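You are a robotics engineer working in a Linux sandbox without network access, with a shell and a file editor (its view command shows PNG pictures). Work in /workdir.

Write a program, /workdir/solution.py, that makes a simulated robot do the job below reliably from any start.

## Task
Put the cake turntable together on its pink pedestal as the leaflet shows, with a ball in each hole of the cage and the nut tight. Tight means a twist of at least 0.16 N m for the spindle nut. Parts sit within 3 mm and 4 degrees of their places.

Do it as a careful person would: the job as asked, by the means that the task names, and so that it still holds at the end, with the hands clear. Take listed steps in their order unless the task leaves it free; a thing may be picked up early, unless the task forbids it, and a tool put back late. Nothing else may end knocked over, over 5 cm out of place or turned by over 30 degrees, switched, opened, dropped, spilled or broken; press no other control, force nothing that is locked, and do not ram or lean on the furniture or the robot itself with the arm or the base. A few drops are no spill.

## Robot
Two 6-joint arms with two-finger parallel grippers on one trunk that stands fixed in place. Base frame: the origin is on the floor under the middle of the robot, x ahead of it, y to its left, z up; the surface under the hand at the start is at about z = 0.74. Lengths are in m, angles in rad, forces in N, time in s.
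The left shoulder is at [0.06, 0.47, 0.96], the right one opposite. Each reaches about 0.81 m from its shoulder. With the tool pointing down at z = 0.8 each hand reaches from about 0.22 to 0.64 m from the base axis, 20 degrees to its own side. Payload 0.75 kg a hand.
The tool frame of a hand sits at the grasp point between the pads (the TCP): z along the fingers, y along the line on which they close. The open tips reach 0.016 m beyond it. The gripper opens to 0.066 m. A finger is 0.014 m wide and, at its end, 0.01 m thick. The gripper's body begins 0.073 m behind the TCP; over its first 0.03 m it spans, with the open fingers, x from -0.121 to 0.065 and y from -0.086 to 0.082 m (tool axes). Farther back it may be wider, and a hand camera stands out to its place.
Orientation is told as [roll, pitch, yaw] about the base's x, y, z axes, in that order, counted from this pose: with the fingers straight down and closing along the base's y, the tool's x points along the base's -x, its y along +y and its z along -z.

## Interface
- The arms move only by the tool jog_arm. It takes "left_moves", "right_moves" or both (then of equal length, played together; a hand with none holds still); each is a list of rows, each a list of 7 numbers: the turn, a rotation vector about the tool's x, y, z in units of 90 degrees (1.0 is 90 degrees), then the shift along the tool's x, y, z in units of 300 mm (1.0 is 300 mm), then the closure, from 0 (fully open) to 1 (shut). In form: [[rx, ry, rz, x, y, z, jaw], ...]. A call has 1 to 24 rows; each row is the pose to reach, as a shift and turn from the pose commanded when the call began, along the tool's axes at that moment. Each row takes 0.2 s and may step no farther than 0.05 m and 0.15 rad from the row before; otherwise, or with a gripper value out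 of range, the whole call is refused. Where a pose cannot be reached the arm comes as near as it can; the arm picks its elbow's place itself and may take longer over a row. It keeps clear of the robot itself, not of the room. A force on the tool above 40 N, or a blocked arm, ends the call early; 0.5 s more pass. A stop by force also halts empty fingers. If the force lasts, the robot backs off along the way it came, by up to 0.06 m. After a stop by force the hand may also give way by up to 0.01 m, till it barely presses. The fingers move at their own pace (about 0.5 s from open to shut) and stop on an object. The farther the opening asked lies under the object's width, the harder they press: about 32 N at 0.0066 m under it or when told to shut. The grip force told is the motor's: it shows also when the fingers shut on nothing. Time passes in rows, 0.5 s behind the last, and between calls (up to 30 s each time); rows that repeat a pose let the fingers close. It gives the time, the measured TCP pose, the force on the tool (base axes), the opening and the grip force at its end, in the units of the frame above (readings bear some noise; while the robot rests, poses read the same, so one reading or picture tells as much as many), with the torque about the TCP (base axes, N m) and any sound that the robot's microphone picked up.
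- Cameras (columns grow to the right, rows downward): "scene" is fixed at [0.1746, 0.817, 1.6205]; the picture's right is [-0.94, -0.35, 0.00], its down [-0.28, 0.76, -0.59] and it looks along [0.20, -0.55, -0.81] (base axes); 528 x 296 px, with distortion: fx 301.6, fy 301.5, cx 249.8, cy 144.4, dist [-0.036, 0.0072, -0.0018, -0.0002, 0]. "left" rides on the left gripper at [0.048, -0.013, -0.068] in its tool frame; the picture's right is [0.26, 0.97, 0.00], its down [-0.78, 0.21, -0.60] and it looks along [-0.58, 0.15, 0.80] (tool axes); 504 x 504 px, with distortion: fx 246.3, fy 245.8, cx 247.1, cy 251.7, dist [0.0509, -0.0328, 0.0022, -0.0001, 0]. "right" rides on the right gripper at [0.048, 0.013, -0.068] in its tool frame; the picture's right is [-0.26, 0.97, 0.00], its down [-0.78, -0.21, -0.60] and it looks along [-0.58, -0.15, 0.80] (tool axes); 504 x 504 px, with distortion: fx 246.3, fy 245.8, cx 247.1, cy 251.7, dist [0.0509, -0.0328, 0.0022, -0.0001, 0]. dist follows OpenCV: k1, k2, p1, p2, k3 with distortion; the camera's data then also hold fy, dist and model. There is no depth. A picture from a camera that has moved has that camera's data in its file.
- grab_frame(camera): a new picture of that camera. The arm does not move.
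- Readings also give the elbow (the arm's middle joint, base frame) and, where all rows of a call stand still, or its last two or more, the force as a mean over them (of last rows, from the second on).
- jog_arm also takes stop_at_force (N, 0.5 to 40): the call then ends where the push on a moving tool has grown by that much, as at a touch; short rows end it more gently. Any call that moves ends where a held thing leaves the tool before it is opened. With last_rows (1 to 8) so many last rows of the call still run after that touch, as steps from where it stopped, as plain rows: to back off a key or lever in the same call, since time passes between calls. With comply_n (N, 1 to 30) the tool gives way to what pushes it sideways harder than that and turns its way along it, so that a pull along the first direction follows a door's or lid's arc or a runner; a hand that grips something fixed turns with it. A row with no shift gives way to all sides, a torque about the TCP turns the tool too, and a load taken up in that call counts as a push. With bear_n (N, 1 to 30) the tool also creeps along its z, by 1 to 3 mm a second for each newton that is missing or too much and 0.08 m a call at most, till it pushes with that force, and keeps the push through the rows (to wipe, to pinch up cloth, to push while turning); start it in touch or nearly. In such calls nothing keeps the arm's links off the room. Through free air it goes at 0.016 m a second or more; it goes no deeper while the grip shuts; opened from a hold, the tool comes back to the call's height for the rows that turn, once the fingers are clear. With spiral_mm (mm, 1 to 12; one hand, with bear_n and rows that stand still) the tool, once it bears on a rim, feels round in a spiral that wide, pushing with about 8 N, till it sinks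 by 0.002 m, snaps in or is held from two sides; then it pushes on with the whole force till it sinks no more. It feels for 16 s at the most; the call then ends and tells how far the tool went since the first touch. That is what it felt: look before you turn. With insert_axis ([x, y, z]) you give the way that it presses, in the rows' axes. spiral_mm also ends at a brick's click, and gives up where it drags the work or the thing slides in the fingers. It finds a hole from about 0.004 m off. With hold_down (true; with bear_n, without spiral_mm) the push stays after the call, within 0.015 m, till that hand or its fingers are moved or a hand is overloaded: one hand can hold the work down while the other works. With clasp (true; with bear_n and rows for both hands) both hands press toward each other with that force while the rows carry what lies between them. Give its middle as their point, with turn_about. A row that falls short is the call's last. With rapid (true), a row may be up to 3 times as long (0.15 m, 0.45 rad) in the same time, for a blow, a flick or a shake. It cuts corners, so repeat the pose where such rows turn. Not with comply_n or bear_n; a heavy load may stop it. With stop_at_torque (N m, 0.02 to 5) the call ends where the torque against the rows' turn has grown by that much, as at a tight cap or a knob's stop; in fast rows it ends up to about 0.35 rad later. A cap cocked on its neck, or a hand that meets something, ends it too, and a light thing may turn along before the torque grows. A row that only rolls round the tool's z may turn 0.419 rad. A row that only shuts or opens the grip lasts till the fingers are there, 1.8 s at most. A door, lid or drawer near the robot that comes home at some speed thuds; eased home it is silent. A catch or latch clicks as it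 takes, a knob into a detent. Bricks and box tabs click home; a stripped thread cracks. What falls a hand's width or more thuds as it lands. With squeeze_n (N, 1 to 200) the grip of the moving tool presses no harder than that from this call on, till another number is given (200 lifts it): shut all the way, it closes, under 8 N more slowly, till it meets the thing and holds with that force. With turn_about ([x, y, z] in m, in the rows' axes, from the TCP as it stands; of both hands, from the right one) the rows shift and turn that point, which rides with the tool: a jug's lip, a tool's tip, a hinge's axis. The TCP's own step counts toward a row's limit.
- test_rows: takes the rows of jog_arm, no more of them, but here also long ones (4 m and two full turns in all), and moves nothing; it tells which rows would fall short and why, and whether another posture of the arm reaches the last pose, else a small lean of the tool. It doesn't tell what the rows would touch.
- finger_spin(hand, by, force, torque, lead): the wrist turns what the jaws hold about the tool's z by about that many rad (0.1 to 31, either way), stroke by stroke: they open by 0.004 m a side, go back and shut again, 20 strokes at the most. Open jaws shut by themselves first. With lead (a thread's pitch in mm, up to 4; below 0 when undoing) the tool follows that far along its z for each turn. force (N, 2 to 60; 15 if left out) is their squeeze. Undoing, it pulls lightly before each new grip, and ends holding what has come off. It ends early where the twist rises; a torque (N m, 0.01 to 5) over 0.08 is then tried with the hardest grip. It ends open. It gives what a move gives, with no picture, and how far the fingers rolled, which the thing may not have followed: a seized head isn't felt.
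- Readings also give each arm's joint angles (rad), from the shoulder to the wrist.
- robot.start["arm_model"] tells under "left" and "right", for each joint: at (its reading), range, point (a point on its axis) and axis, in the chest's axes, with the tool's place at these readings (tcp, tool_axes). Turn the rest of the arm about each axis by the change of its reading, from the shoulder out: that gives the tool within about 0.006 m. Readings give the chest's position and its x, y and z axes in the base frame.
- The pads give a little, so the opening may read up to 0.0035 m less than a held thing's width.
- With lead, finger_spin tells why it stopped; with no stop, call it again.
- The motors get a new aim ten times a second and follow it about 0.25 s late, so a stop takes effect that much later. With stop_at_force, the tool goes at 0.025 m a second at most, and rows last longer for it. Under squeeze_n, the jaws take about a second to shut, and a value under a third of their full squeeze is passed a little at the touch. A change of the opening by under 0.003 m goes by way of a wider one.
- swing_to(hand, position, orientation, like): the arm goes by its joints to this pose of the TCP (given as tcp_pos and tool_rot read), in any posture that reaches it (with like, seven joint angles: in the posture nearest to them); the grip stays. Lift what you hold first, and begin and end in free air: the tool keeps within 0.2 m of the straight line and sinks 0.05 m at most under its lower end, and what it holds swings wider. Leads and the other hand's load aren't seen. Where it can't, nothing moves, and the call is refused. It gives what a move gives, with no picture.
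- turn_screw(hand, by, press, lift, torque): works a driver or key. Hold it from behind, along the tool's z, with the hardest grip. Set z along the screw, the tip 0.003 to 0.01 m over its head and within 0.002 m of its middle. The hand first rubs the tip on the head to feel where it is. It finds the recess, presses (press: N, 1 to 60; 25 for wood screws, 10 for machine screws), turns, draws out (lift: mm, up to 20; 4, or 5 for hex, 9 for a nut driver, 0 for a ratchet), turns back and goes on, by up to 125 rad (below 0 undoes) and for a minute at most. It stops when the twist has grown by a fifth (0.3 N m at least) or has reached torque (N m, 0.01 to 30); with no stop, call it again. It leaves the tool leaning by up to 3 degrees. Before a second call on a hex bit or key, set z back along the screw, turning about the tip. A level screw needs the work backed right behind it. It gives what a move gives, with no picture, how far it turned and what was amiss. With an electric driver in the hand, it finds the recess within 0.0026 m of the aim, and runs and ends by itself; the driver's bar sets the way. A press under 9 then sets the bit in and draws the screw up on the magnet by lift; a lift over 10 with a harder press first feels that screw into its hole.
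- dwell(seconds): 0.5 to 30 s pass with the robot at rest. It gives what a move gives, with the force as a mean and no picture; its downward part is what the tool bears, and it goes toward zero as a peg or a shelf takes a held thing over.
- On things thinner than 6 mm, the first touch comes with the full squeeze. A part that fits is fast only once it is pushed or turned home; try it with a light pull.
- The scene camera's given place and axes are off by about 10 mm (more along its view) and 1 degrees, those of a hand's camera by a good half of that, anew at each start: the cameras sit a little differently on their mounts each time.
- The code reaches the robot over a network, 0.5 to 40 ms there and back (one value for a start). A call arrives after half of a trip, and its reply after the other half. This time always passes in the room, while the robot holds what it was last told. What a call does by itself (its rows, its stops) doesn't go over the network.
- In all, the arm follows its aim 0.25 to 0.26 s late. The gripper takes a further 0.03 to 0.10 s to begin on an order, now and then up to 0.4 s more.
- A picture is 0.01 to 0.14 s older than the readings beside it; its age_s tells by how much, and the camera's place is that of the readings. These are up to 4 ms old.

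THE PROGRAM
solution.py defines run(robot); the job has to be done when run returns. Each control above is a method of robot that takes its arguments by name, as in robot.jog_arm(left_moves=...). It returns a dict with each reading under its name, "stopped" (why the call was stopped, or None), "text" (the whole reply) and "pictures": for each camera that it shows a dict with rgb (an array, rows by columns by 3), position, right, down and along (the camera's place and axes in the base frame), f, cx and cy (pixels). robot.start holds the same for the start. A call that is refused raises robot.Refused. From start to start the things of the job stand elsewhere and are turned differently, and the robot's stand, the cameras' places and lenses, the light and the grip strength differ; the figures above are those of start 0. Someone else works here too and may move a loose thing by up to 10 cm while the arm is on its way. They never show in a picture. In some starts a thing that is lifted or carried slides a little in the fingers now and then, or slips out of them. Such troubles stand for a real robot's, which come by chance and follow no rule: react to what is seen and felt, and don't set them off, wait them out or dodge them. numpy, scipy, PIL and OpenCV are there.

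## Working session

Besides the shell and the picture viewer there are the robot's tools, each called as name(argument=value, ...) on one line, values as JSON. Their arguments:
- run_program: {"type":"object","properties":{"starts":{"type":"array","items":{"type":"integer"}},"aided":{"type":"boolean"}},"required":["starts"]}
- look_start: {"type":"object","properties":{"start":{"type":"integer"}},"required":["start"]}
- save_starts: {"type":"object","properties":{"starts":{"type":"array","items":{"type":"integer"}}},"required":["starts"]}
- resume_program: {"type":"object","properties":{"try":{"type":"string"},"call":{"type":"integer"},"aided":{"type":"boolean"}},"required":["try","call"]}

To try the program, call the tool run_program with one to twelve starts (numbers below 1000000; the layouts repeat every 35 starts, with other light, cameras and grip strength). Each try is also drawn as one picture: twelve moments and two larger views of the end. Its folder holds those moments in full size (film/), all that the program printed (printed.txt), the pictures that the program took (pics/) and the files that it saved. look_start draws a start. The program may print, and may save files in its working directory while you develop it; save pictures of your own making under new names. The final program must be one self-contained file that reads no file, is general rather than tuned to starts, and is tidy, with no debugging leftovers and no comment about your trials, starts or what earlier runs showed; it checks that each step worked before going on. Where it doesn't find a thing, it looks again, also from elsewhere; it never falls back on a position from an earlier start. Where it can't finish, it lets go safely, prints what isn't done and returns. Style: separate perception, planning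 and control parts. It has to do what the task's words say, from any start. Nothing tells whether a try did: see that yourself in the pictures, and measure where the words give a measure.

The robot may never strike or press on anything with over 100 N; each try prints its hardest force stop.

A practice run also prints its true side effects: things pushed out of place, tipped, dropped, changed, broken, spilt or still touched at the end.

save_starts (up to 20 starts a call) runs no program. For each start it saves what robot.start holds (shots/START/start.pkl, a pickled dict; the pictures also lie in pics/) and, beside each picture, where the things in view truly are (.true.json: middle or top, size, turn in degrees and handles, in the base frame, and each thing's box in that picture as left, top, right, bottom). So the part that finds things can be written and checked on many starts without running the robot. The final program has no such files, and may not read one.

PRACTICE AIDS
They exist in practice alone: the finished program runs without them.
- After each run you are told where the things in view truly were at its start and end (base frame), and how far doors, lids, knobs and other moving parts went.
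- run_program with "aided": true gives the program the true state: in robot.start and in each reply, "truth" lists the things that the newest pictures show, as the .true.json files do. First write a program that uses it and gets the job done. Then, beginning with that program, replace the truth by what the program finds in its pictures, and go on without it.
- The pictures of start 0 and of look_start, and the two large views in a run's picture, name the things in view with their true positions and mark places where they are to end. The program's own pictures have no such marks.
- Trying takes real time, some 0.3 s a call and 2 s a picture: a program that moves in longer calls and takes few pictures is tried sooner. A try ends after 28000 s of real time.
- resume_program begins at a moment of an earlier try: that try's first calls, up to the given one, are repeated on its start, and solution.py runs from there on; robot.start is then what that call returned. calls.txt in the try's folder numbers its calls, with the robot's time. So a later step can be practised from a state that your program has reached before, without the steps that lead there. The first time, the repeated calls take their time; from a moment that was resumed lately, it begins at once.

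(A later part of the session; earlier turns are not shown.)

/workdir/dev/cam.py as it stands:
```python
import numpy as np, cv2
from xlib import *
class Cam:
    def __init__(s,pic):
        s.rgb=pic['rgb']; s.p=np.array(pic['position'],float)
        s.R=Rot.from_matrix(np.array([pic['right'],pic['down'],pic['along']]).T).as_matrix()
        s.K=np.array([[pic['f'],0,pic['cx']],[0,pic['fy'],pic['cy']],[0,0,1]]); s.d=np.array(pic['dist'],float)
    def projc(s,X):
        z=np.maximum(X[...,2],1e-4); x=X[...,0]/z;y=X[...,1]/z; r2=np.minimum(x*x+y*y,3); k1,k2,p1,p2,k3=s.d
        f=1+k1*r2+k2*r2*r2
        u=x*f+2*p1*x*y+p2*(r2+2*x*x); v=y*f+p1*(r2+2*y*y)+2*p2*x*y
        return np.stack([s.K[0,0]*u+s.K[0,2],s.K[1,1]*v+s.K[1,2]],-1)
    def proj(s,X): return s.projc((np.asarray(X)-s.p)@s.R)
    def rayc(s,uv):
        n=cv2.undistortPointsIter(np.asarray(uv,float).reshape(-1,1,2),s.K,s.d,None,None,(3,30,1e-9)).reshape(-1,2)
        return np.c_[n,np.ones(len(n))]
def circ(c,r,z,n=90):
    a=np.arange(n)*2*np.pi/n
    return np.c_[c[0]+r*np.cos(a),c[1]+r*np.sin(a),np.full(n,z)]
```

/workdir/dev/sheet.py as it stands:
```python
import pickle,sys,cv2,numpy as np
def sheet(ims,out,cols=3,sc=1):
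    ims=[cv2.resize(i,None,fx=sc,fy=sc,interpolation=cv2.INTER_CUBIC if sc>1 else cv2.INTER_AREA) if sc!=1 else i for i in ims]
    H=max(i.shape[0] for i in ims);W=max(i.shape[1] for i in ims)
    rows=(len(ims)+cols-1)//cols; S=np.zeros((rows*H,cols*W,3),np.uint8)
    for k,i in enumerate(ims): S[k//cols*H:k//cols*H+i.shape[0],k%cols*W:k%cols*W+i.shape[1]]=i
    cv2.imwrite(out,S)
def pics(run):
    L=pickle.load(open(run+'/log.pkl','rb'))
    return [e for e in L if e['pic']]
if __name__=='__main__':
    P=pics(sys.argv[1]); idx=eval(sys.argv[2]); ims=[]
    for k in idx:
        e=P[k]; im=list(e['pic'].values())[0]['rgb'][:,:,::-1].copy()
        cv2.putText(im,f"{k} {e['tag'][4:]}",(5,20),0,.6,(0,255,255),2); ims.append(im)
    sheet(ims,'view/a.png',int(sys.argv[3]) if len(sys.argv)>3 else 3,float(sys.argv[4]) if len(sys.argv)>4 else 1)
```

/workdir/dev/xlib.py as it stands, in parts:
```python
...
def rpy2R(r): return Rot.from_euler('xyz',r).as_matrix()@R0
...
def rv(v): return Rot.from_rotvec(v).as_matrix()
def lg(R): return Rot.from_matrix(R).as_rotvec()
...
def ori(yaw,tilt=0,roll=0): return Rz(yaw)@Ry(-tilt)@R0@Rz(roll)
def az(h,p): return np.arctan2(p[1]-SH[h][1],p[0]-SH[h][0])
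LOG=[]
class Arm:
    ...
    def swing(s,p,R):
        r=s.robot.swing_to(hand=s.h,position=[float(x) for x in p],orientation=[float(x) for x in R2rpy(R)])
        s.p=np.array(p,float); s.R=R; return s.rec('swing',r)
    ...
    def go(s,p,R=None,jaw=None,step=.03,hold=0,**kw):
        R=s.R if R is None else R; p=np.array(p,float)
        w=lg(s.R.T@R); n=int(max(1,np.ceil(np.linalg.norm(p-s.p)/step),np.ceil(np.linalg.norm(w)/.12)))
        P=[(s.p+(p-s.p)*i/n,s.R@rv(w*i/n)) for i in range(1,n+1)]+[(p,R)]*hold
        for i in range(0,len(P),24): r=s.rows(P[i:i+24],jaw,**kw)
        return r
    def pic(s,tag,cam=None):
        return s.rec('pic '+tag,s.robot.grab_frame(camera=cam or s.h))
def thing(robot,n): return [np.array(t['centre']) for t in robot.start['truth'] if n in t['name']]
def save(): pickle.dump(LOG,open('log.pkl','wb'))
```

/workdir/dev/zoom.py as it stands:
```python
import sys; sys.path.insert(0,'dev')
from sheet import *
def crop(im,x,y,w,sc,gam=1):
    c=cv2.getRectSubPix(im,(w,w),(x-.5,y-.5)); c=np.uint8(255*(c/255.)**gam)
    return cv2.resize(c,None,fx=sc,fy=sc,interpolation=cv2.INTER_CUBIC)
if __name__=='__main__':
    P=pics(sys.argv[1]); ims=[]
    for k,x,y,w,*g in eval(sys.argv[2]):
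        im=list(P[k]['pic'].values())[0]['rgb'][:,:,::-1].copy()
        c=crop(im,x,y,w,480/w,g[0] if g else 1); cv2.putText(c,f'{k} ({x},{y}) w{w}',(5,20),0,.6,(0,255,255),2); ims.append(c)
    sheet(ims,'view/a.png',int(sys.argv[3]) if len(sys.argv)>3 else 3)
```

View /workdir/view/a.png

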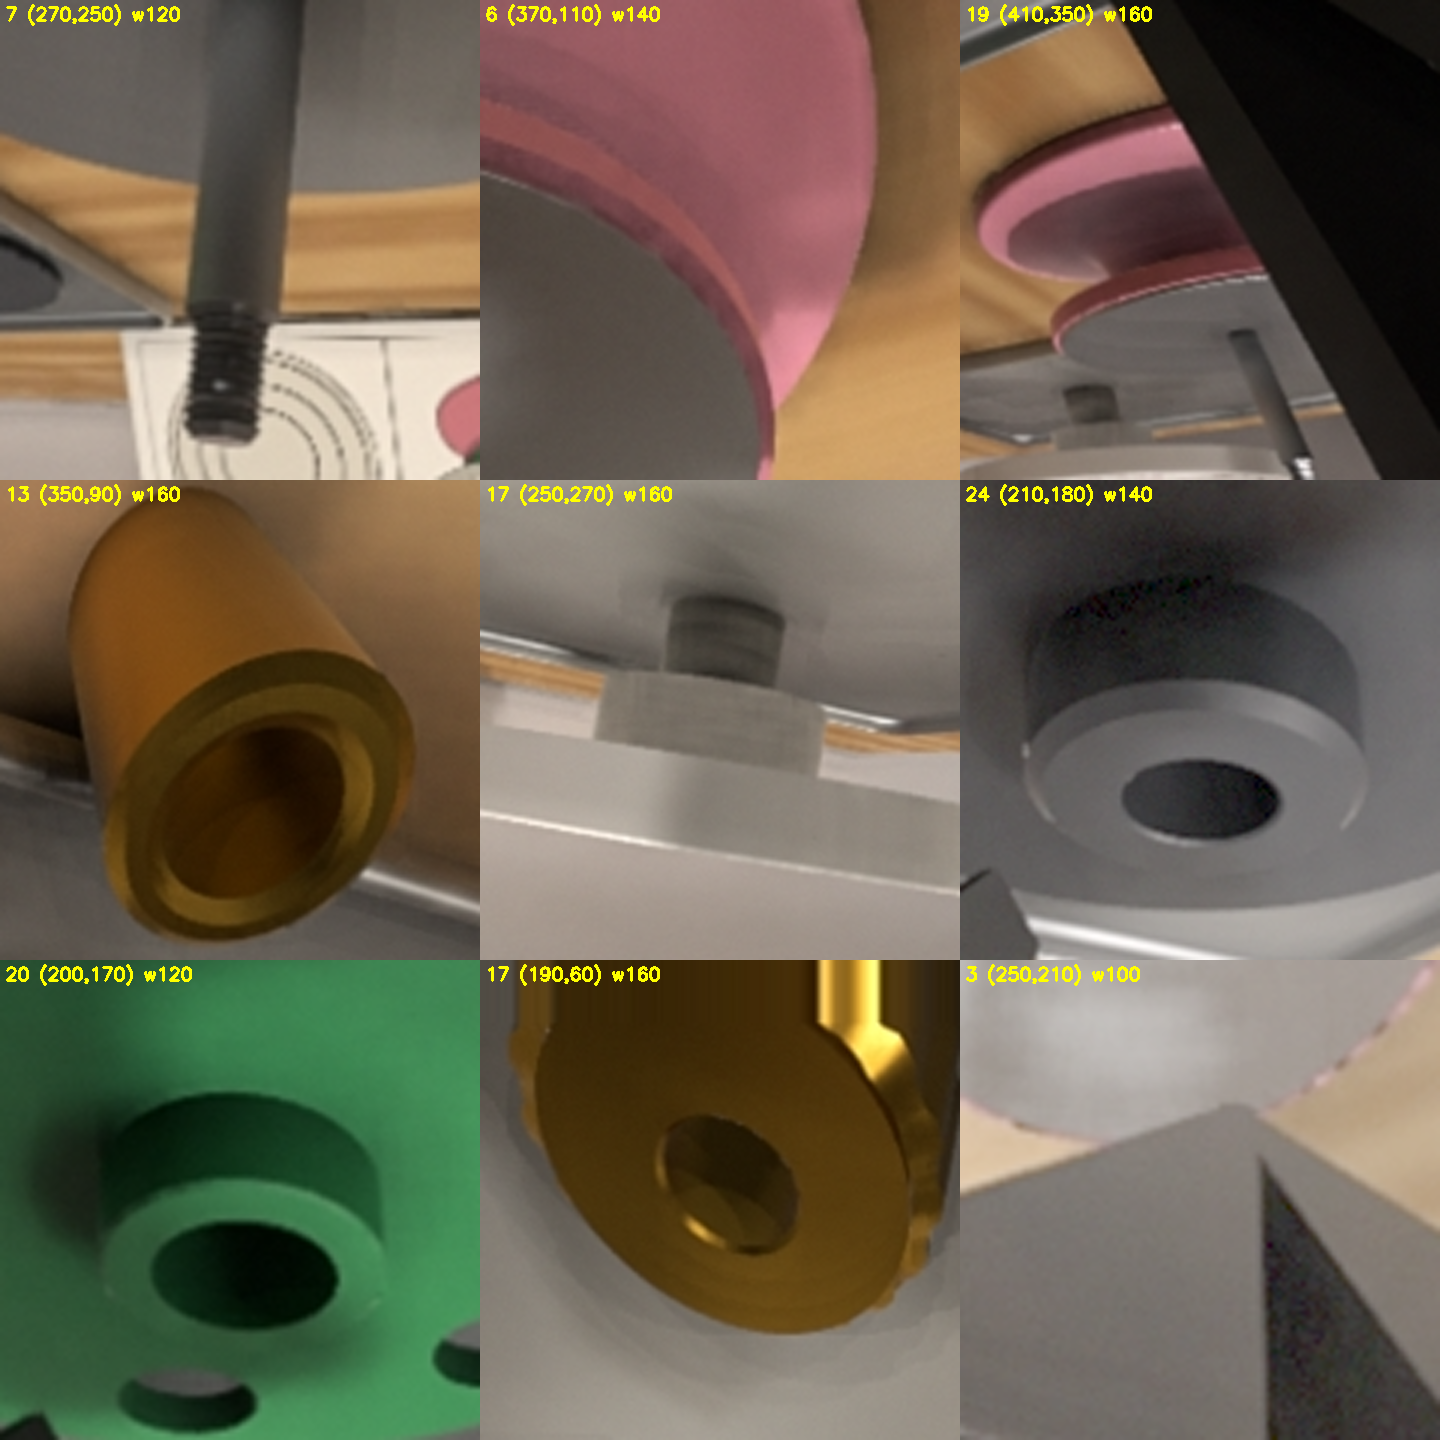

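```bash
cd /workdir; python3 - <<'E'
import sys; sys.path.insert(0,'dev')
from cam import *; from sheet import *
np.set_printoptions(precision=4,suppress=True,linewidth=200)
acc={'left':[], 'right':[]}
for s in range(35):
    d=pickle.load(open(f'shots/{s}/start.pkl','rb'))
    for h in acc:
        c=Cam(d['pictures'][h]); R=rpy2R(d[h+'_tool_rot']); p=np.array(d[h+'_tcp_pos'])
        if s<5: print(s,h,R.T@(c.p-p),lg(R.T@c.R),c.K[[0,1,0,1],[0,1,2,2]],c.d)
        acc[h].append(c.rgb.astype(float))
ims=[]
for h in acc:
    A=np.array(acc[h]); m=(A.max(3)<55).mean(0)
    ims.append(cv2.applyColorMap(np.uint8(m*255),cv2.COLORMAP_JET))
P=pics('runs/005_start0')
for k in (0,1,2,14):
    im=list(P[k]['pic'].values())[0]['rgb'][:,:,::-1]
    ims.append(np.uint8(255*np.clip(cv2.GaussianBlur(im,(0,0),.8)/70.,0,1)**.8))
sheet(ims,'view/a.png',3)
E
```

```text
0 left [ 0.0473 -0.0124 -0.0676] [-0.5451 -0.4189  1.2621] [246.3 245.8 247.1 251.7] [ 0.0509 -0.0328  0.0022 -0.0001  0.    ]
0 right [ 0.0483  0.0114 -0.0684] [-0.4504 -0.5834  1.7569] [246.3 245.8 247.1 251.7] [ 0.0509 -0.0328  0.0022 -0.0001  0.    ]
1 left [ 0.0475 -0.0125 -0.0673] [-0.5451 -0.4174  1.2629] [246.3 245.8 247.1 251.7] [ 0.0509 -0.0328  0.0022 -0.0001  0.    ]
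1 right [ 0.0483  0.0117 -0.0683] [-0.4471 -0.5825  1.7592] [246.3 245.8 247.1 251.7] [ 0.0509 -0.0328  0.0022 -0.0001  0.    ]
2 left [ 0.048  -0.0127 -0.0674] [-0.5417 -0.4181  1.2645] [246.3 245.8 247.1 251.7] [ 0.0509 -0.0328  0.0022 -0.0001  0.    ]
2 right [ 0.0463  0.0122 -0.0682] [-0.4468 -0.5824  1.7592] [246.3 245.8 247.1 251.7] [ 0.0509 -0.0328  0.0022 -0.0001  0.    ]
3 left [ 0.048  -0.0124 -0.0675] [-0.543  -0.4189  1.2627] [246.3 245.8 247.1 251.7] [ 0.0509 -0.0328  0.0022 -0.0001  0.    ]
3 right [ 0.0461  0.0122 -0.0684] [-0.4487 -0.5815  1.7563] [246.3 245.8 247.1 251.7] [ 0.0509 -0.0328  0.0022 -0.0001  0.    ]
4 left [ 0.0479 -0.0126 -0.0673] [-0.5453 -0.4183  1.2616] [246.3 245.8 247.1 251.7] [ 0.0509 -0.0328  0.0022 -0.0001  0.    ]
4 right [ 0.0469  0.0116 -0.0683] [-0.4493 -0.5826  1.7565] [246.3 245.8 247.1 251.7] [ 0.0509 -0.0328  0.0022 -0.0001  0.    ]
```

View /workdir/view/a.png

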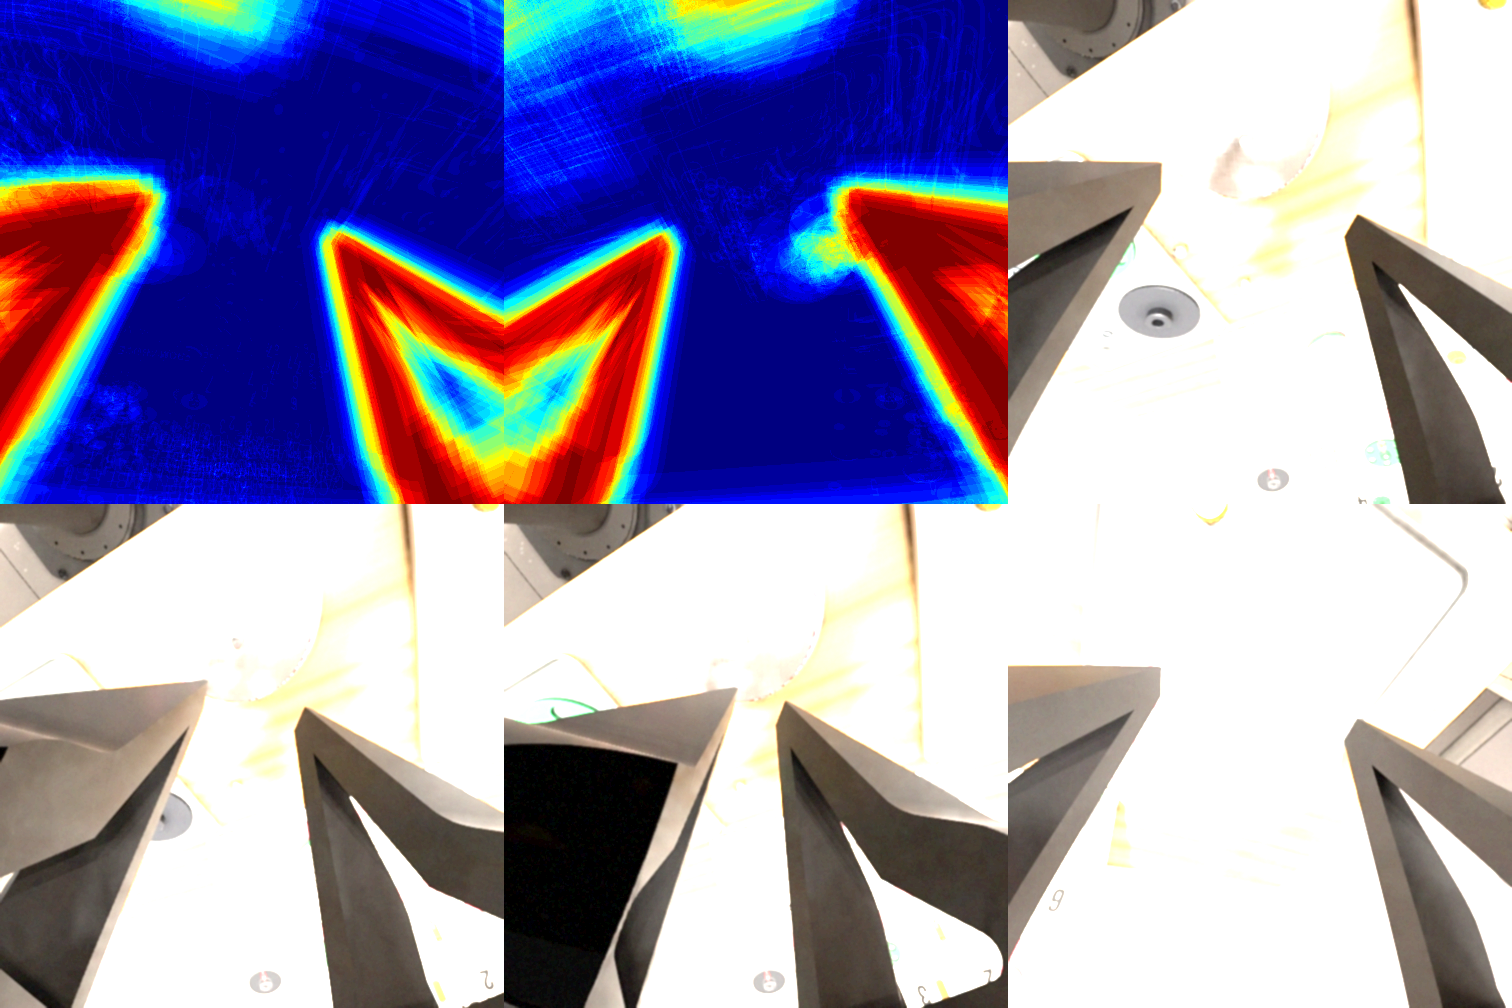

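```bash
cd /workdir
cat > dev/x3.py <<'E'
def run(robot):
  try:
    L=Arm(robot,'left'); Rr=Arm(robot,'right')
    Rr.swing([.3,-.4,1.05],ori(.2))
    ped=thing(robot,'pedestal')[0]
    a=az('left',ped); u=np.array([np.cos(a),np.sin(a),0]); v=np.array([-u[1],u[0],0]); z=np.array([0,0,1.])
    top=np.r_[ped[:2],.905]-.02*u
    L.swing(top+[0,0,.06],ori(a))
    L.go(top,hold=2); L.pic('0')
    for d,n in ((v,'v'),(u,'u'),(z,'z')):
        for k in (2,4,6,10,14,12,10,8,4,0,-4,-8,-6,-4,0):
            L.go(top+d*k*1e-3,hold=1); L.pic(n+str(k))
    for ax in range(3):
        for k in (.03,.08,.15,.12,.06,0,-.1,-.05,0):
            L.go(top,ori(a)@rv(np.eye(3)[ax]*k),hold=1); L.pic('r%d %g'%(ax,k))
    for t in (-.3,-.15,.15,.3,.45):
        L.go(top-t*.1*u,ori(a,t),hold=1); L.pic('tilt%g'%t)
    for du,dv,dz in ((0,0,.1),(-.08,0,.1),(-.08,.06,.05),(-.05,-.06,.05),(0,0,0)):
        L.go(top+du*u+dv*v+dz*z,ori(a),hold=1); L.pic('far')
  finally: save()
E
cat dev/xlib.py dev/x3.py > solution.py
```

```text
(no output)
```

run_program(starts=[0,31], aided=true)

```text
start 0: the program ran to its end; ended at 90 s after 168 calls; force stops 0; side effects: none; picture: runs/006_start0/film.png
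truly, at the start (base frame, m): turntable pedestal middle [0.339, 0.259, 0.794], turned 121.0 degrees; brass bush middle [0.279, 0.496, 0.761], turned -35.0 degrees; ball cage middle [0.38, 0.01, 0.753], turned -90.0 degrees; steel ball middle [0.403, -0.073, 0.753], turned -52.0 degrees; steel ball middle [0.54, 0.161, 0.749], turned -116.0 degrees; steel ball middle [0.445, 0.112, 0.749], turned 119.0 degrees; steel ball middle [0.425, -0.061, 0.753], turned -113.0 degrees; steel ball middle [0.57, -0.13, 0.753], turned -156.0 degrees; steel ball middle [0.386, -0.168, 0.753], turned -80.0 degrees; bearing disc middle [0.54, 0.01, 0.754], turned -90.0 degrees; turntable platter middle [0.505, 0.565, 0.789], turned -90.0 degrees; spindle nut middle [0.338, 0.494, 0.75], turned -76.0 degrees; bearing tray middle [0.46, -0.045, 0.746], turned -90.0 degrees; turntable leaflet middle [0.742, 0.26, 0.873], turned -90.0 degrees
truly, at the end (base frame, m): turntable pedestal middle [0.339, 0.259, 0.794], turned 121.0 degrees; brass bush middle [0.279, 0.496, 0.761], turned -35.0 degrees; ball cage middle [0.38, 0.01, 0.753], turned -90.0 degrees; steel ball middle [0.403, -0.073, 0.753], turned -52.0 degrees; steel ball middle [0.54, 0.161, 0.749], turned -116.0 degrees; steel ball middle [0.445, 0.112, 0.749], turned 119.0 degrees; steel ball middle [0.57, -0.13, 0.753], turned -156.0 degrees; steel ball middle [0.386, -0.168, 0.753], turned -80.0 degrees; bearing disc middle [0.54, 0.01, 0.754], turned -90.0 degrees; turntable platter middle [0.505, 0.565, 0.789], turned -90.0 degrees; spindle nut middle [0.338, 0.494, 0.75], turned -76.0 degrees; platter tray middle [0.46, 0.565, 0.772], turned -90.0 degrees; bearing tray middle [0.46, -0.045, 0.746], turned -90.0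 degrees; turntable leaflet middle [0.742, 0.26, 0.873], turned -90.0 degrees

start 31: the program ran to its end; ended at 86 s after 168 calls; force stops 0; side effects: none; picture: runs/006_start31/film.png
truly, at the start (base frame, m): turntable pedestal middle [0.444, 0.29, 0.794], turned 1.0 degrees; brass bush middle [0.365, 0.451, 0.765], turned -74.0 degrees; ball cage middle [0.38, 0.01, 0.753], turned -90.0 degrees; steel ball middle [0.575, -0.195, 0.749], turned 32.0 degrees; steel ball middle [0.264, -0.054, 0.749], turned -101.0 degrees; steel ball middle [0.496, -0.256, 0.749], turned -2.0 degrees; steel ball middle [0.387, -0.227, 0.749], turned -135.0 degrees; steel ball middle [0.554, -0.068, 0.753], turned -132.0 degrees; steel ball middle [0.417, -0.105, 0.753], turned 137.0 degrees; bearing disc middle [0.54, 0.01, 0.754], turned -90.0 degrees; turntable platter middle [0.505, 0.565, 0.789], turned -90.0 degrees; spindle nut middle [0.283, 0.323, 0.746], turned -86.0 degrees; bearing tray middle [0.46, -0.045, 0.746], turned -90.0 degrees; turntable leaflet middle [0.742, 0.26, 0.873], turned -90.0 degrees
truly, at the end (base frame, m): turntable pedestal middle [0.444, 0.29, 0.794], turned 1.0 degrees; brass bush middle [0.365, 0.451, 0.765], turned -74.0 degrees; ball cage middle [0.38, 0.01, 0.753], turned -90.0 degrees; steel ball middle [0.575, -0.195, 0.749], turned 32.0 degrees; steel ball middle [0.264, -0.054, 0.749], turned -101.0 degrees; steel ball middle [0.496, -0.256, 0.749], turned -2.0 degrees; steel ball middle [0.387, -0.227, 0.749], turned -135.0 degrees; steel ball middle [0.554, -0.068, 0.753], turned -132.0 degrees; steel ball middle [0.417, -0.105, 0.753], turned 137.0 degrees; bearing disc middle [0.54, 0.01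, 0.754], turned -90.0 degrees; turntable platter middle [0.505, 0.565, 0.789], turned -90.0 degrees; spindle nut middle [0.283, 0.323, 0.746], turned -86.0 degrees; platter tray middle [0.46, 0.565, 0.772], turned -90.0 degrees; turntable leaflet middle [0.742, 0.26, 0.873], turned -90.0 degrees; bearing tray middle [0.46, -0.045, 0.746], turned -90.0 degrees
```

```bash
cd /workdir; cat > dev/off.py <<'E'
import sys; sys.path.insert(0,'/workdir/dev')
from cam import *; from sheet import *
from scipy.optimize import least_squares
np.set_printoptions(precision=2,suppress=True,linewidth=200)
def chans(rgb):
    f=cv2.GaussianBlur(rgb.astype(np.float32),(0,0),.7); R,G,B=f[...,0],f[...,1],f[...,2]; m=(R+G+B)/3+10
    return f,dict(pink=np.clip(((R+B)/2-G)/m*5,0,1),red=np.clip((R-G)/m*4-.2,0,1),green=np.clip((G-(R+B)/2)/m*3,0,1),dark=np.clip(2.2-(m-10)/45,0,1),lum=m/80,none=None)
def samp(img,P): return cv2.remap(img,P[...,0].astype(np.float32),P[...,1].astype(np.float32),cv2.INTER_LINEAR,borderMode=cv2.BORDER_REPLICATE)
def search(f,ch,sign,uv,n,reach,mask=None):
    t=np.arange(-reach-2,reach+2.01,.5); P=uv[:,None]+t[None,:,None]*n[:,None]
    pr=samp(f,P); d=np.linalg.norm(pr[:,2:]-pr[:,:-2],axis=2)[:,3:-3]; tt=t[4:-4]
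    sc=d.copy()
    if ch is not None:
        c=samp(ch,P); st=(c[:,8:]-c[:,:-8])*sign; sc=sc*np.clip(st*3-.2,0,1)
    sc=sc*np.exp(-.5*(tt/reach)**2)
    pk=np.zeros_like(d,bool); pk[:,1:-1]=(d[:,1:-1]>=d[:,2:])&(d[:,1:-1]>d[:,:-2]); sc=sc*pk
    k=np.clip(sc.argmax(1),1,len(tt)-2); i=np.arange(len(k)); a,b,c_=d[i,k-1],d[i,k],d[i,k+1]
    off=tt[k]+.5*np.clip(.5*(a-c_)/np.minimum(a-2*b+c_,-1e-6),-1,1)
    q=uv+off[:,None]*n; ok=(sc[i,k]>3)&(q>3).all(1)&(q<500).all(1)
    if mask is not None: ok&=samp(mask,q[None])[0]<.5
    return q,ok
def fingermask(rgbs):
    m=(np.median(np.array([r.max(2) for r in rgbs]),0)<75).astype(np.uint8)
    n,l=cv2.connectedComponents(m); m=np.isin(l,[l[300,60],l[450,420]]).astype(np.uint8)
    return cv2.dilate(m,np.ones((9,9))).astype(np.float32)
def blocked(X,C,solids):
    b=np.zeros(len(X),bool); d=C-X
    for c,r,z0,z1 in solids:
        dz=np.where(abs(d[:,2])<1e-9,1e-9,d[:,2]); ta=(z0-X[:,2])/dz; tb=(z1-X[:,2])/dz
        lo=np.clip(np.minimum(ta,tb),0,1); hi=np.clip(np.maximum(ta,tb),0,1); o=X[:,:2]-c[:2]
        t=np.clip(-(o*d[:,:2]).sum(1)/(d[:,:2]**2).sum(1),lo,hi)
        b|=(hi>lo)&(np.linalg.norm(o+t[:,None]*d[:,:2],axis=1)<r)
    return b
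def ring(c,r,z,n=120):
    a=np.arange(n)*2*np.pi/n; N=np.c_[np.cos(a),np.sin(a),0*a]
    return np.r_[c[:2],z]+r*N,np.c_[-N[:,1],N[:,0],0*a],N
def sides(c,r,z0,z1,C,n=12):
    d=C[:2]-c[:2]; D=np.linalg.norm(d); a=np.arctan2(d[1],d[0]); b=np.arccos(min(1,r/D))
    N=np.repeat([[np.cos(a+s*b),np.sin(a+s*b),0] for s in(1,-1)],n,0); X=np.r_[c[:2],0]+r*N; X[:,2]=np.tile(np.linspace(z0,z1,n),2)
    return X,np.tile([0,0,1.],(2*n,1)),N
def sphere(c,r,C,n=24):
    d=C-c; D=np.linalg.norm(d); d=d/D; e=np.cross(d,[0,.1,1]); e/=np.linalg.norm(e); g=np.cross(d,e); a=np.arange(n)*2*np.pi/n
    N=np.outer(np.cos(a),e)+np.outer(np.sin(a),g)
    return c+d*r*r/D+r*np.sqrt(1-r*r/D/D)*N,np.cross(d,N),N
def normals(cam,X,T,N):
    uv=cam.proj(X); t=cam.proj(X+1e-4*T)-uv; t/=np.linalg.norm(t,axis=1)[:,None]+1e-12; n=np.c_[t[:,1],-t[:,0]]
    n*=np.where(((cam.proj(X+1e-4*N)-uv)*n).sum(1)<0,-1,1)[:,None]
    return uv,n
E
cat > dev/ba.py <<'E'
from off import *
import copy
G=dict(zb=.7435,rr=.064,zr=.795,rs=.005,zs=.835,zd=.750)
def curves(G,T,C):
    p=T['pedestal']; o=[]
    sol=[(p,G['rr']+.003,G['zr']-.008,G['zr']-.0001)]
    o.append((ring(p,.085,G['zb']),'pink',-1,sol,1))
    o.append((ring(p,G['rr'],G['zr']),'red',1,[(p,.008,G['zr'],.852)],1))
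    o.append((sides(p,G['rs'],G['zr']+.005,G['zs']-.002,C),'none',0,[],0))
    d=T['disc']; X,Tn,N=ring(d,.064,G['zd'],60); 
    far=((C-X)*N).sum(1)<0; X[~far,2]=.744
    o.append(((X,Tn,N),'dark',-1,[(d,.022,.744,.767)],1))
    g=T['cage']; X,Tn,N=ring(g,.064,.750,60); far=((C-X)*N).sum(1)<0; X[~far,2]=.744
    o.append(((X,Tn,N),'green',-1,[(g,.017,.744,.763)],1))
    return o
def moved(c0,x):
    c=copy.copy(c0); c.p=c0.p+x[:3]; c.R=rv(x[3:])@c0.R; return c
def measure(cam,f,ch,mask,G,T,reach):
    M=[]
    for (X,Tn,N),cn,sg,sol,coarse in curves(G,T,cam.p):
        uv,n=normals(cam,X,Tn,N); q,ok=search(f,ch[cn],sg,uv,n,reach,mask)
        ok&=~blocked(X,cam.p,sol)&((X-cam.p)@cam.R[:,2]>.02)&(samp(mask,uv[None])[0]<.5)
        if reach>4 and not coarse: ok&=False
        M.append((q,n,ok))
    return M
def resid(cam,M,G,T):
    return np.concatenate([((cam.proj(cv[0][0])-q)*n).sum(1)[ok] for cv,(q,n,ok) in zip(curves(G,T,cam.p),M)])
def fit(c0,f,ch,mask,G,T,x=None,sched=(30,20,12,6,4,3,2)):
    x=np.zeros(6) if x is None else x
    for reach in sched:
        M=measure(moved(c0,x),f,ch,mask,G,T,reach)
        x=least_squares(lambda x:np.r_[resid(moved(c0,x),M,G,T),x/[.02,.02,.02,.08,.08,.08]*reach/4],x,loss='cauchy',f_scale=reach/5,x_scale=[.001]*3+[.005]*3,max_nfev=8).x
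    return x,M
def truth(e): return {t['name'].split()[-1]:np.array(t['centre']) for t in e['truth']}
def draw(cam,M,G,T):
    im=cam.rgb[:,:,::-1].copy()
    for cv,(q,n,ok) in zip(curves(G,T,cam.p),M):
        for u,o in zip(cam.proj(cv[0][0]),ok):
            if np.abs(u).max()<2000: cv2.circle(im,tuple(np.int32(u*8)),6,(255,255,0) if o else (0,0,255),-1,cv2.LINE_AA,3)
    return im
if __name__=='__main__':
    P=pics('runs/006_start0'); cams=[Cam(e['pic']['left']) for e in P]; mask=fingermask([c.rgb for c in cams]); T=truth(P[0])
    idx=[0,5,50,60,73,74,75,76,77,78,79,80,81]; F={k:chans(cams[k].rgb) for k in idx}; X={}
    for k in idx: X[k],_=fit(cams[k],*F[k],mask,G,T)
    keys=['zb','rr','zr','rs','zd']
    for it in range(4):
        Ms={k:measure(moved(cams[k],X[k]),*F[k],mask,G,T,3) for k in idx}
        def res(v):
            g=dict(G,**dict(zip(keys,v[:5]))); return np.concatenate([resid(moved(cams[k],v[5+6*i:11+6*i]),Ms[k],g,T) for i,k in enumerate(idx)])
        r=least_squares(res,np.r_[[G[k] for k in keys],np.concatenate([X[k] for k in idx])],loss='cauchy',f_scale=.5,x_scale=.001,max_nfev=6)
        G.update(zip(keys,r.x[:5])); X={k:r.x[5+6*i:11+6*i] for i,k in enumerate(idx)}
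        print({k:round(float(v),5) for k,v in G.items()},np.median(abs(r.fun)))
    for k in idx: print(k,P[k]['tag'],X[k][:3]*1e3,X[k][3:]*57.3)
    sheet([draw(moved(cams[k],X[k]),Ms[k],G,T) for k in [0,73,77,78,79,80]],'view/a.png',3)
E
cd /workdir; time python3 dev/ba.py
```

```text
{'zb': 0.7474, 'rr': 0.06434, 'zr': 0.79355, 'rs': 0.00496, 'zs': 0.835, 'zd': 0.7489} 0.17800335006076773
{'zb': 0.74777, 'rr': 0.06425, 'zr': 0.79407, 'rs': 0.00493, 'zs': 0.835, 'zd': 0.7487} 0.17179366272765062
{'zb': 0.74782, 'rr': 0.06424, 'zr': 0.79412, 'rs': 0.00495, 'zs': 0.835, 'zd': 0.74868} 0.16771002389683112
{'zb': 0.74782, 'rr': 0.06425, 'zr': 0.79409, 'rs': 0.00495, 'zs': 0.835, 'zd': 0.74871} 0.16887959468322328
0 pic 0 [ 7.27 -5.53 -7.64] [ 2.09 -2.54 -2.87]
5 pic v14 [ 7.45 -5.54 -7.63] [ 2.19 -2.44 -2.89]
50 pic r0 0.06 [ 6.51 -5.57 -8.3 ] [ 2.22 -2.5  -2.89]
60 pic r1 0 [ 7.2  -5.43 -7.7 ] [ 2.09 -2.52 -2.93]
73 pic tilt-0.3 [  5.51  -4.54 -10.2 ] [ 2.17 -2.48 -2.83]
74 pic tilt-0.15 [ 6.03 -4.74 -9.57] [ 2.15 -2.57 -2.88]
75 pic tilt0.15 [ 7.76 -6.06 -6.49] [ 1.99 -2.56 -2.96]
76 pic tilt0.3 [ 8.03 -6.8  -5.05] [ 1.94 -2.51 -2.99]
77 pic tilt0.45 [ 8.31 -7.76 -3.37] [ 1.87 -2.5  -3.02]
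78 pic far [ 8.98 -5.28 -6.43] [ 2.4  -2.56 -1.86]
79 pic far [ 8.63 -4.52 -5.72] [ 2.48 -2.67 -1.85]
80 pic far [ 7.68 -3.65 -5.34] [ 2.94 -2.24 -2.44]
81 pic far [ 7.98 -5.58 -8.1 ] [ 1.78 -3.09 -2.43]
real	0m27.830s
user	0m23.061s
sys	0m5.726s
```

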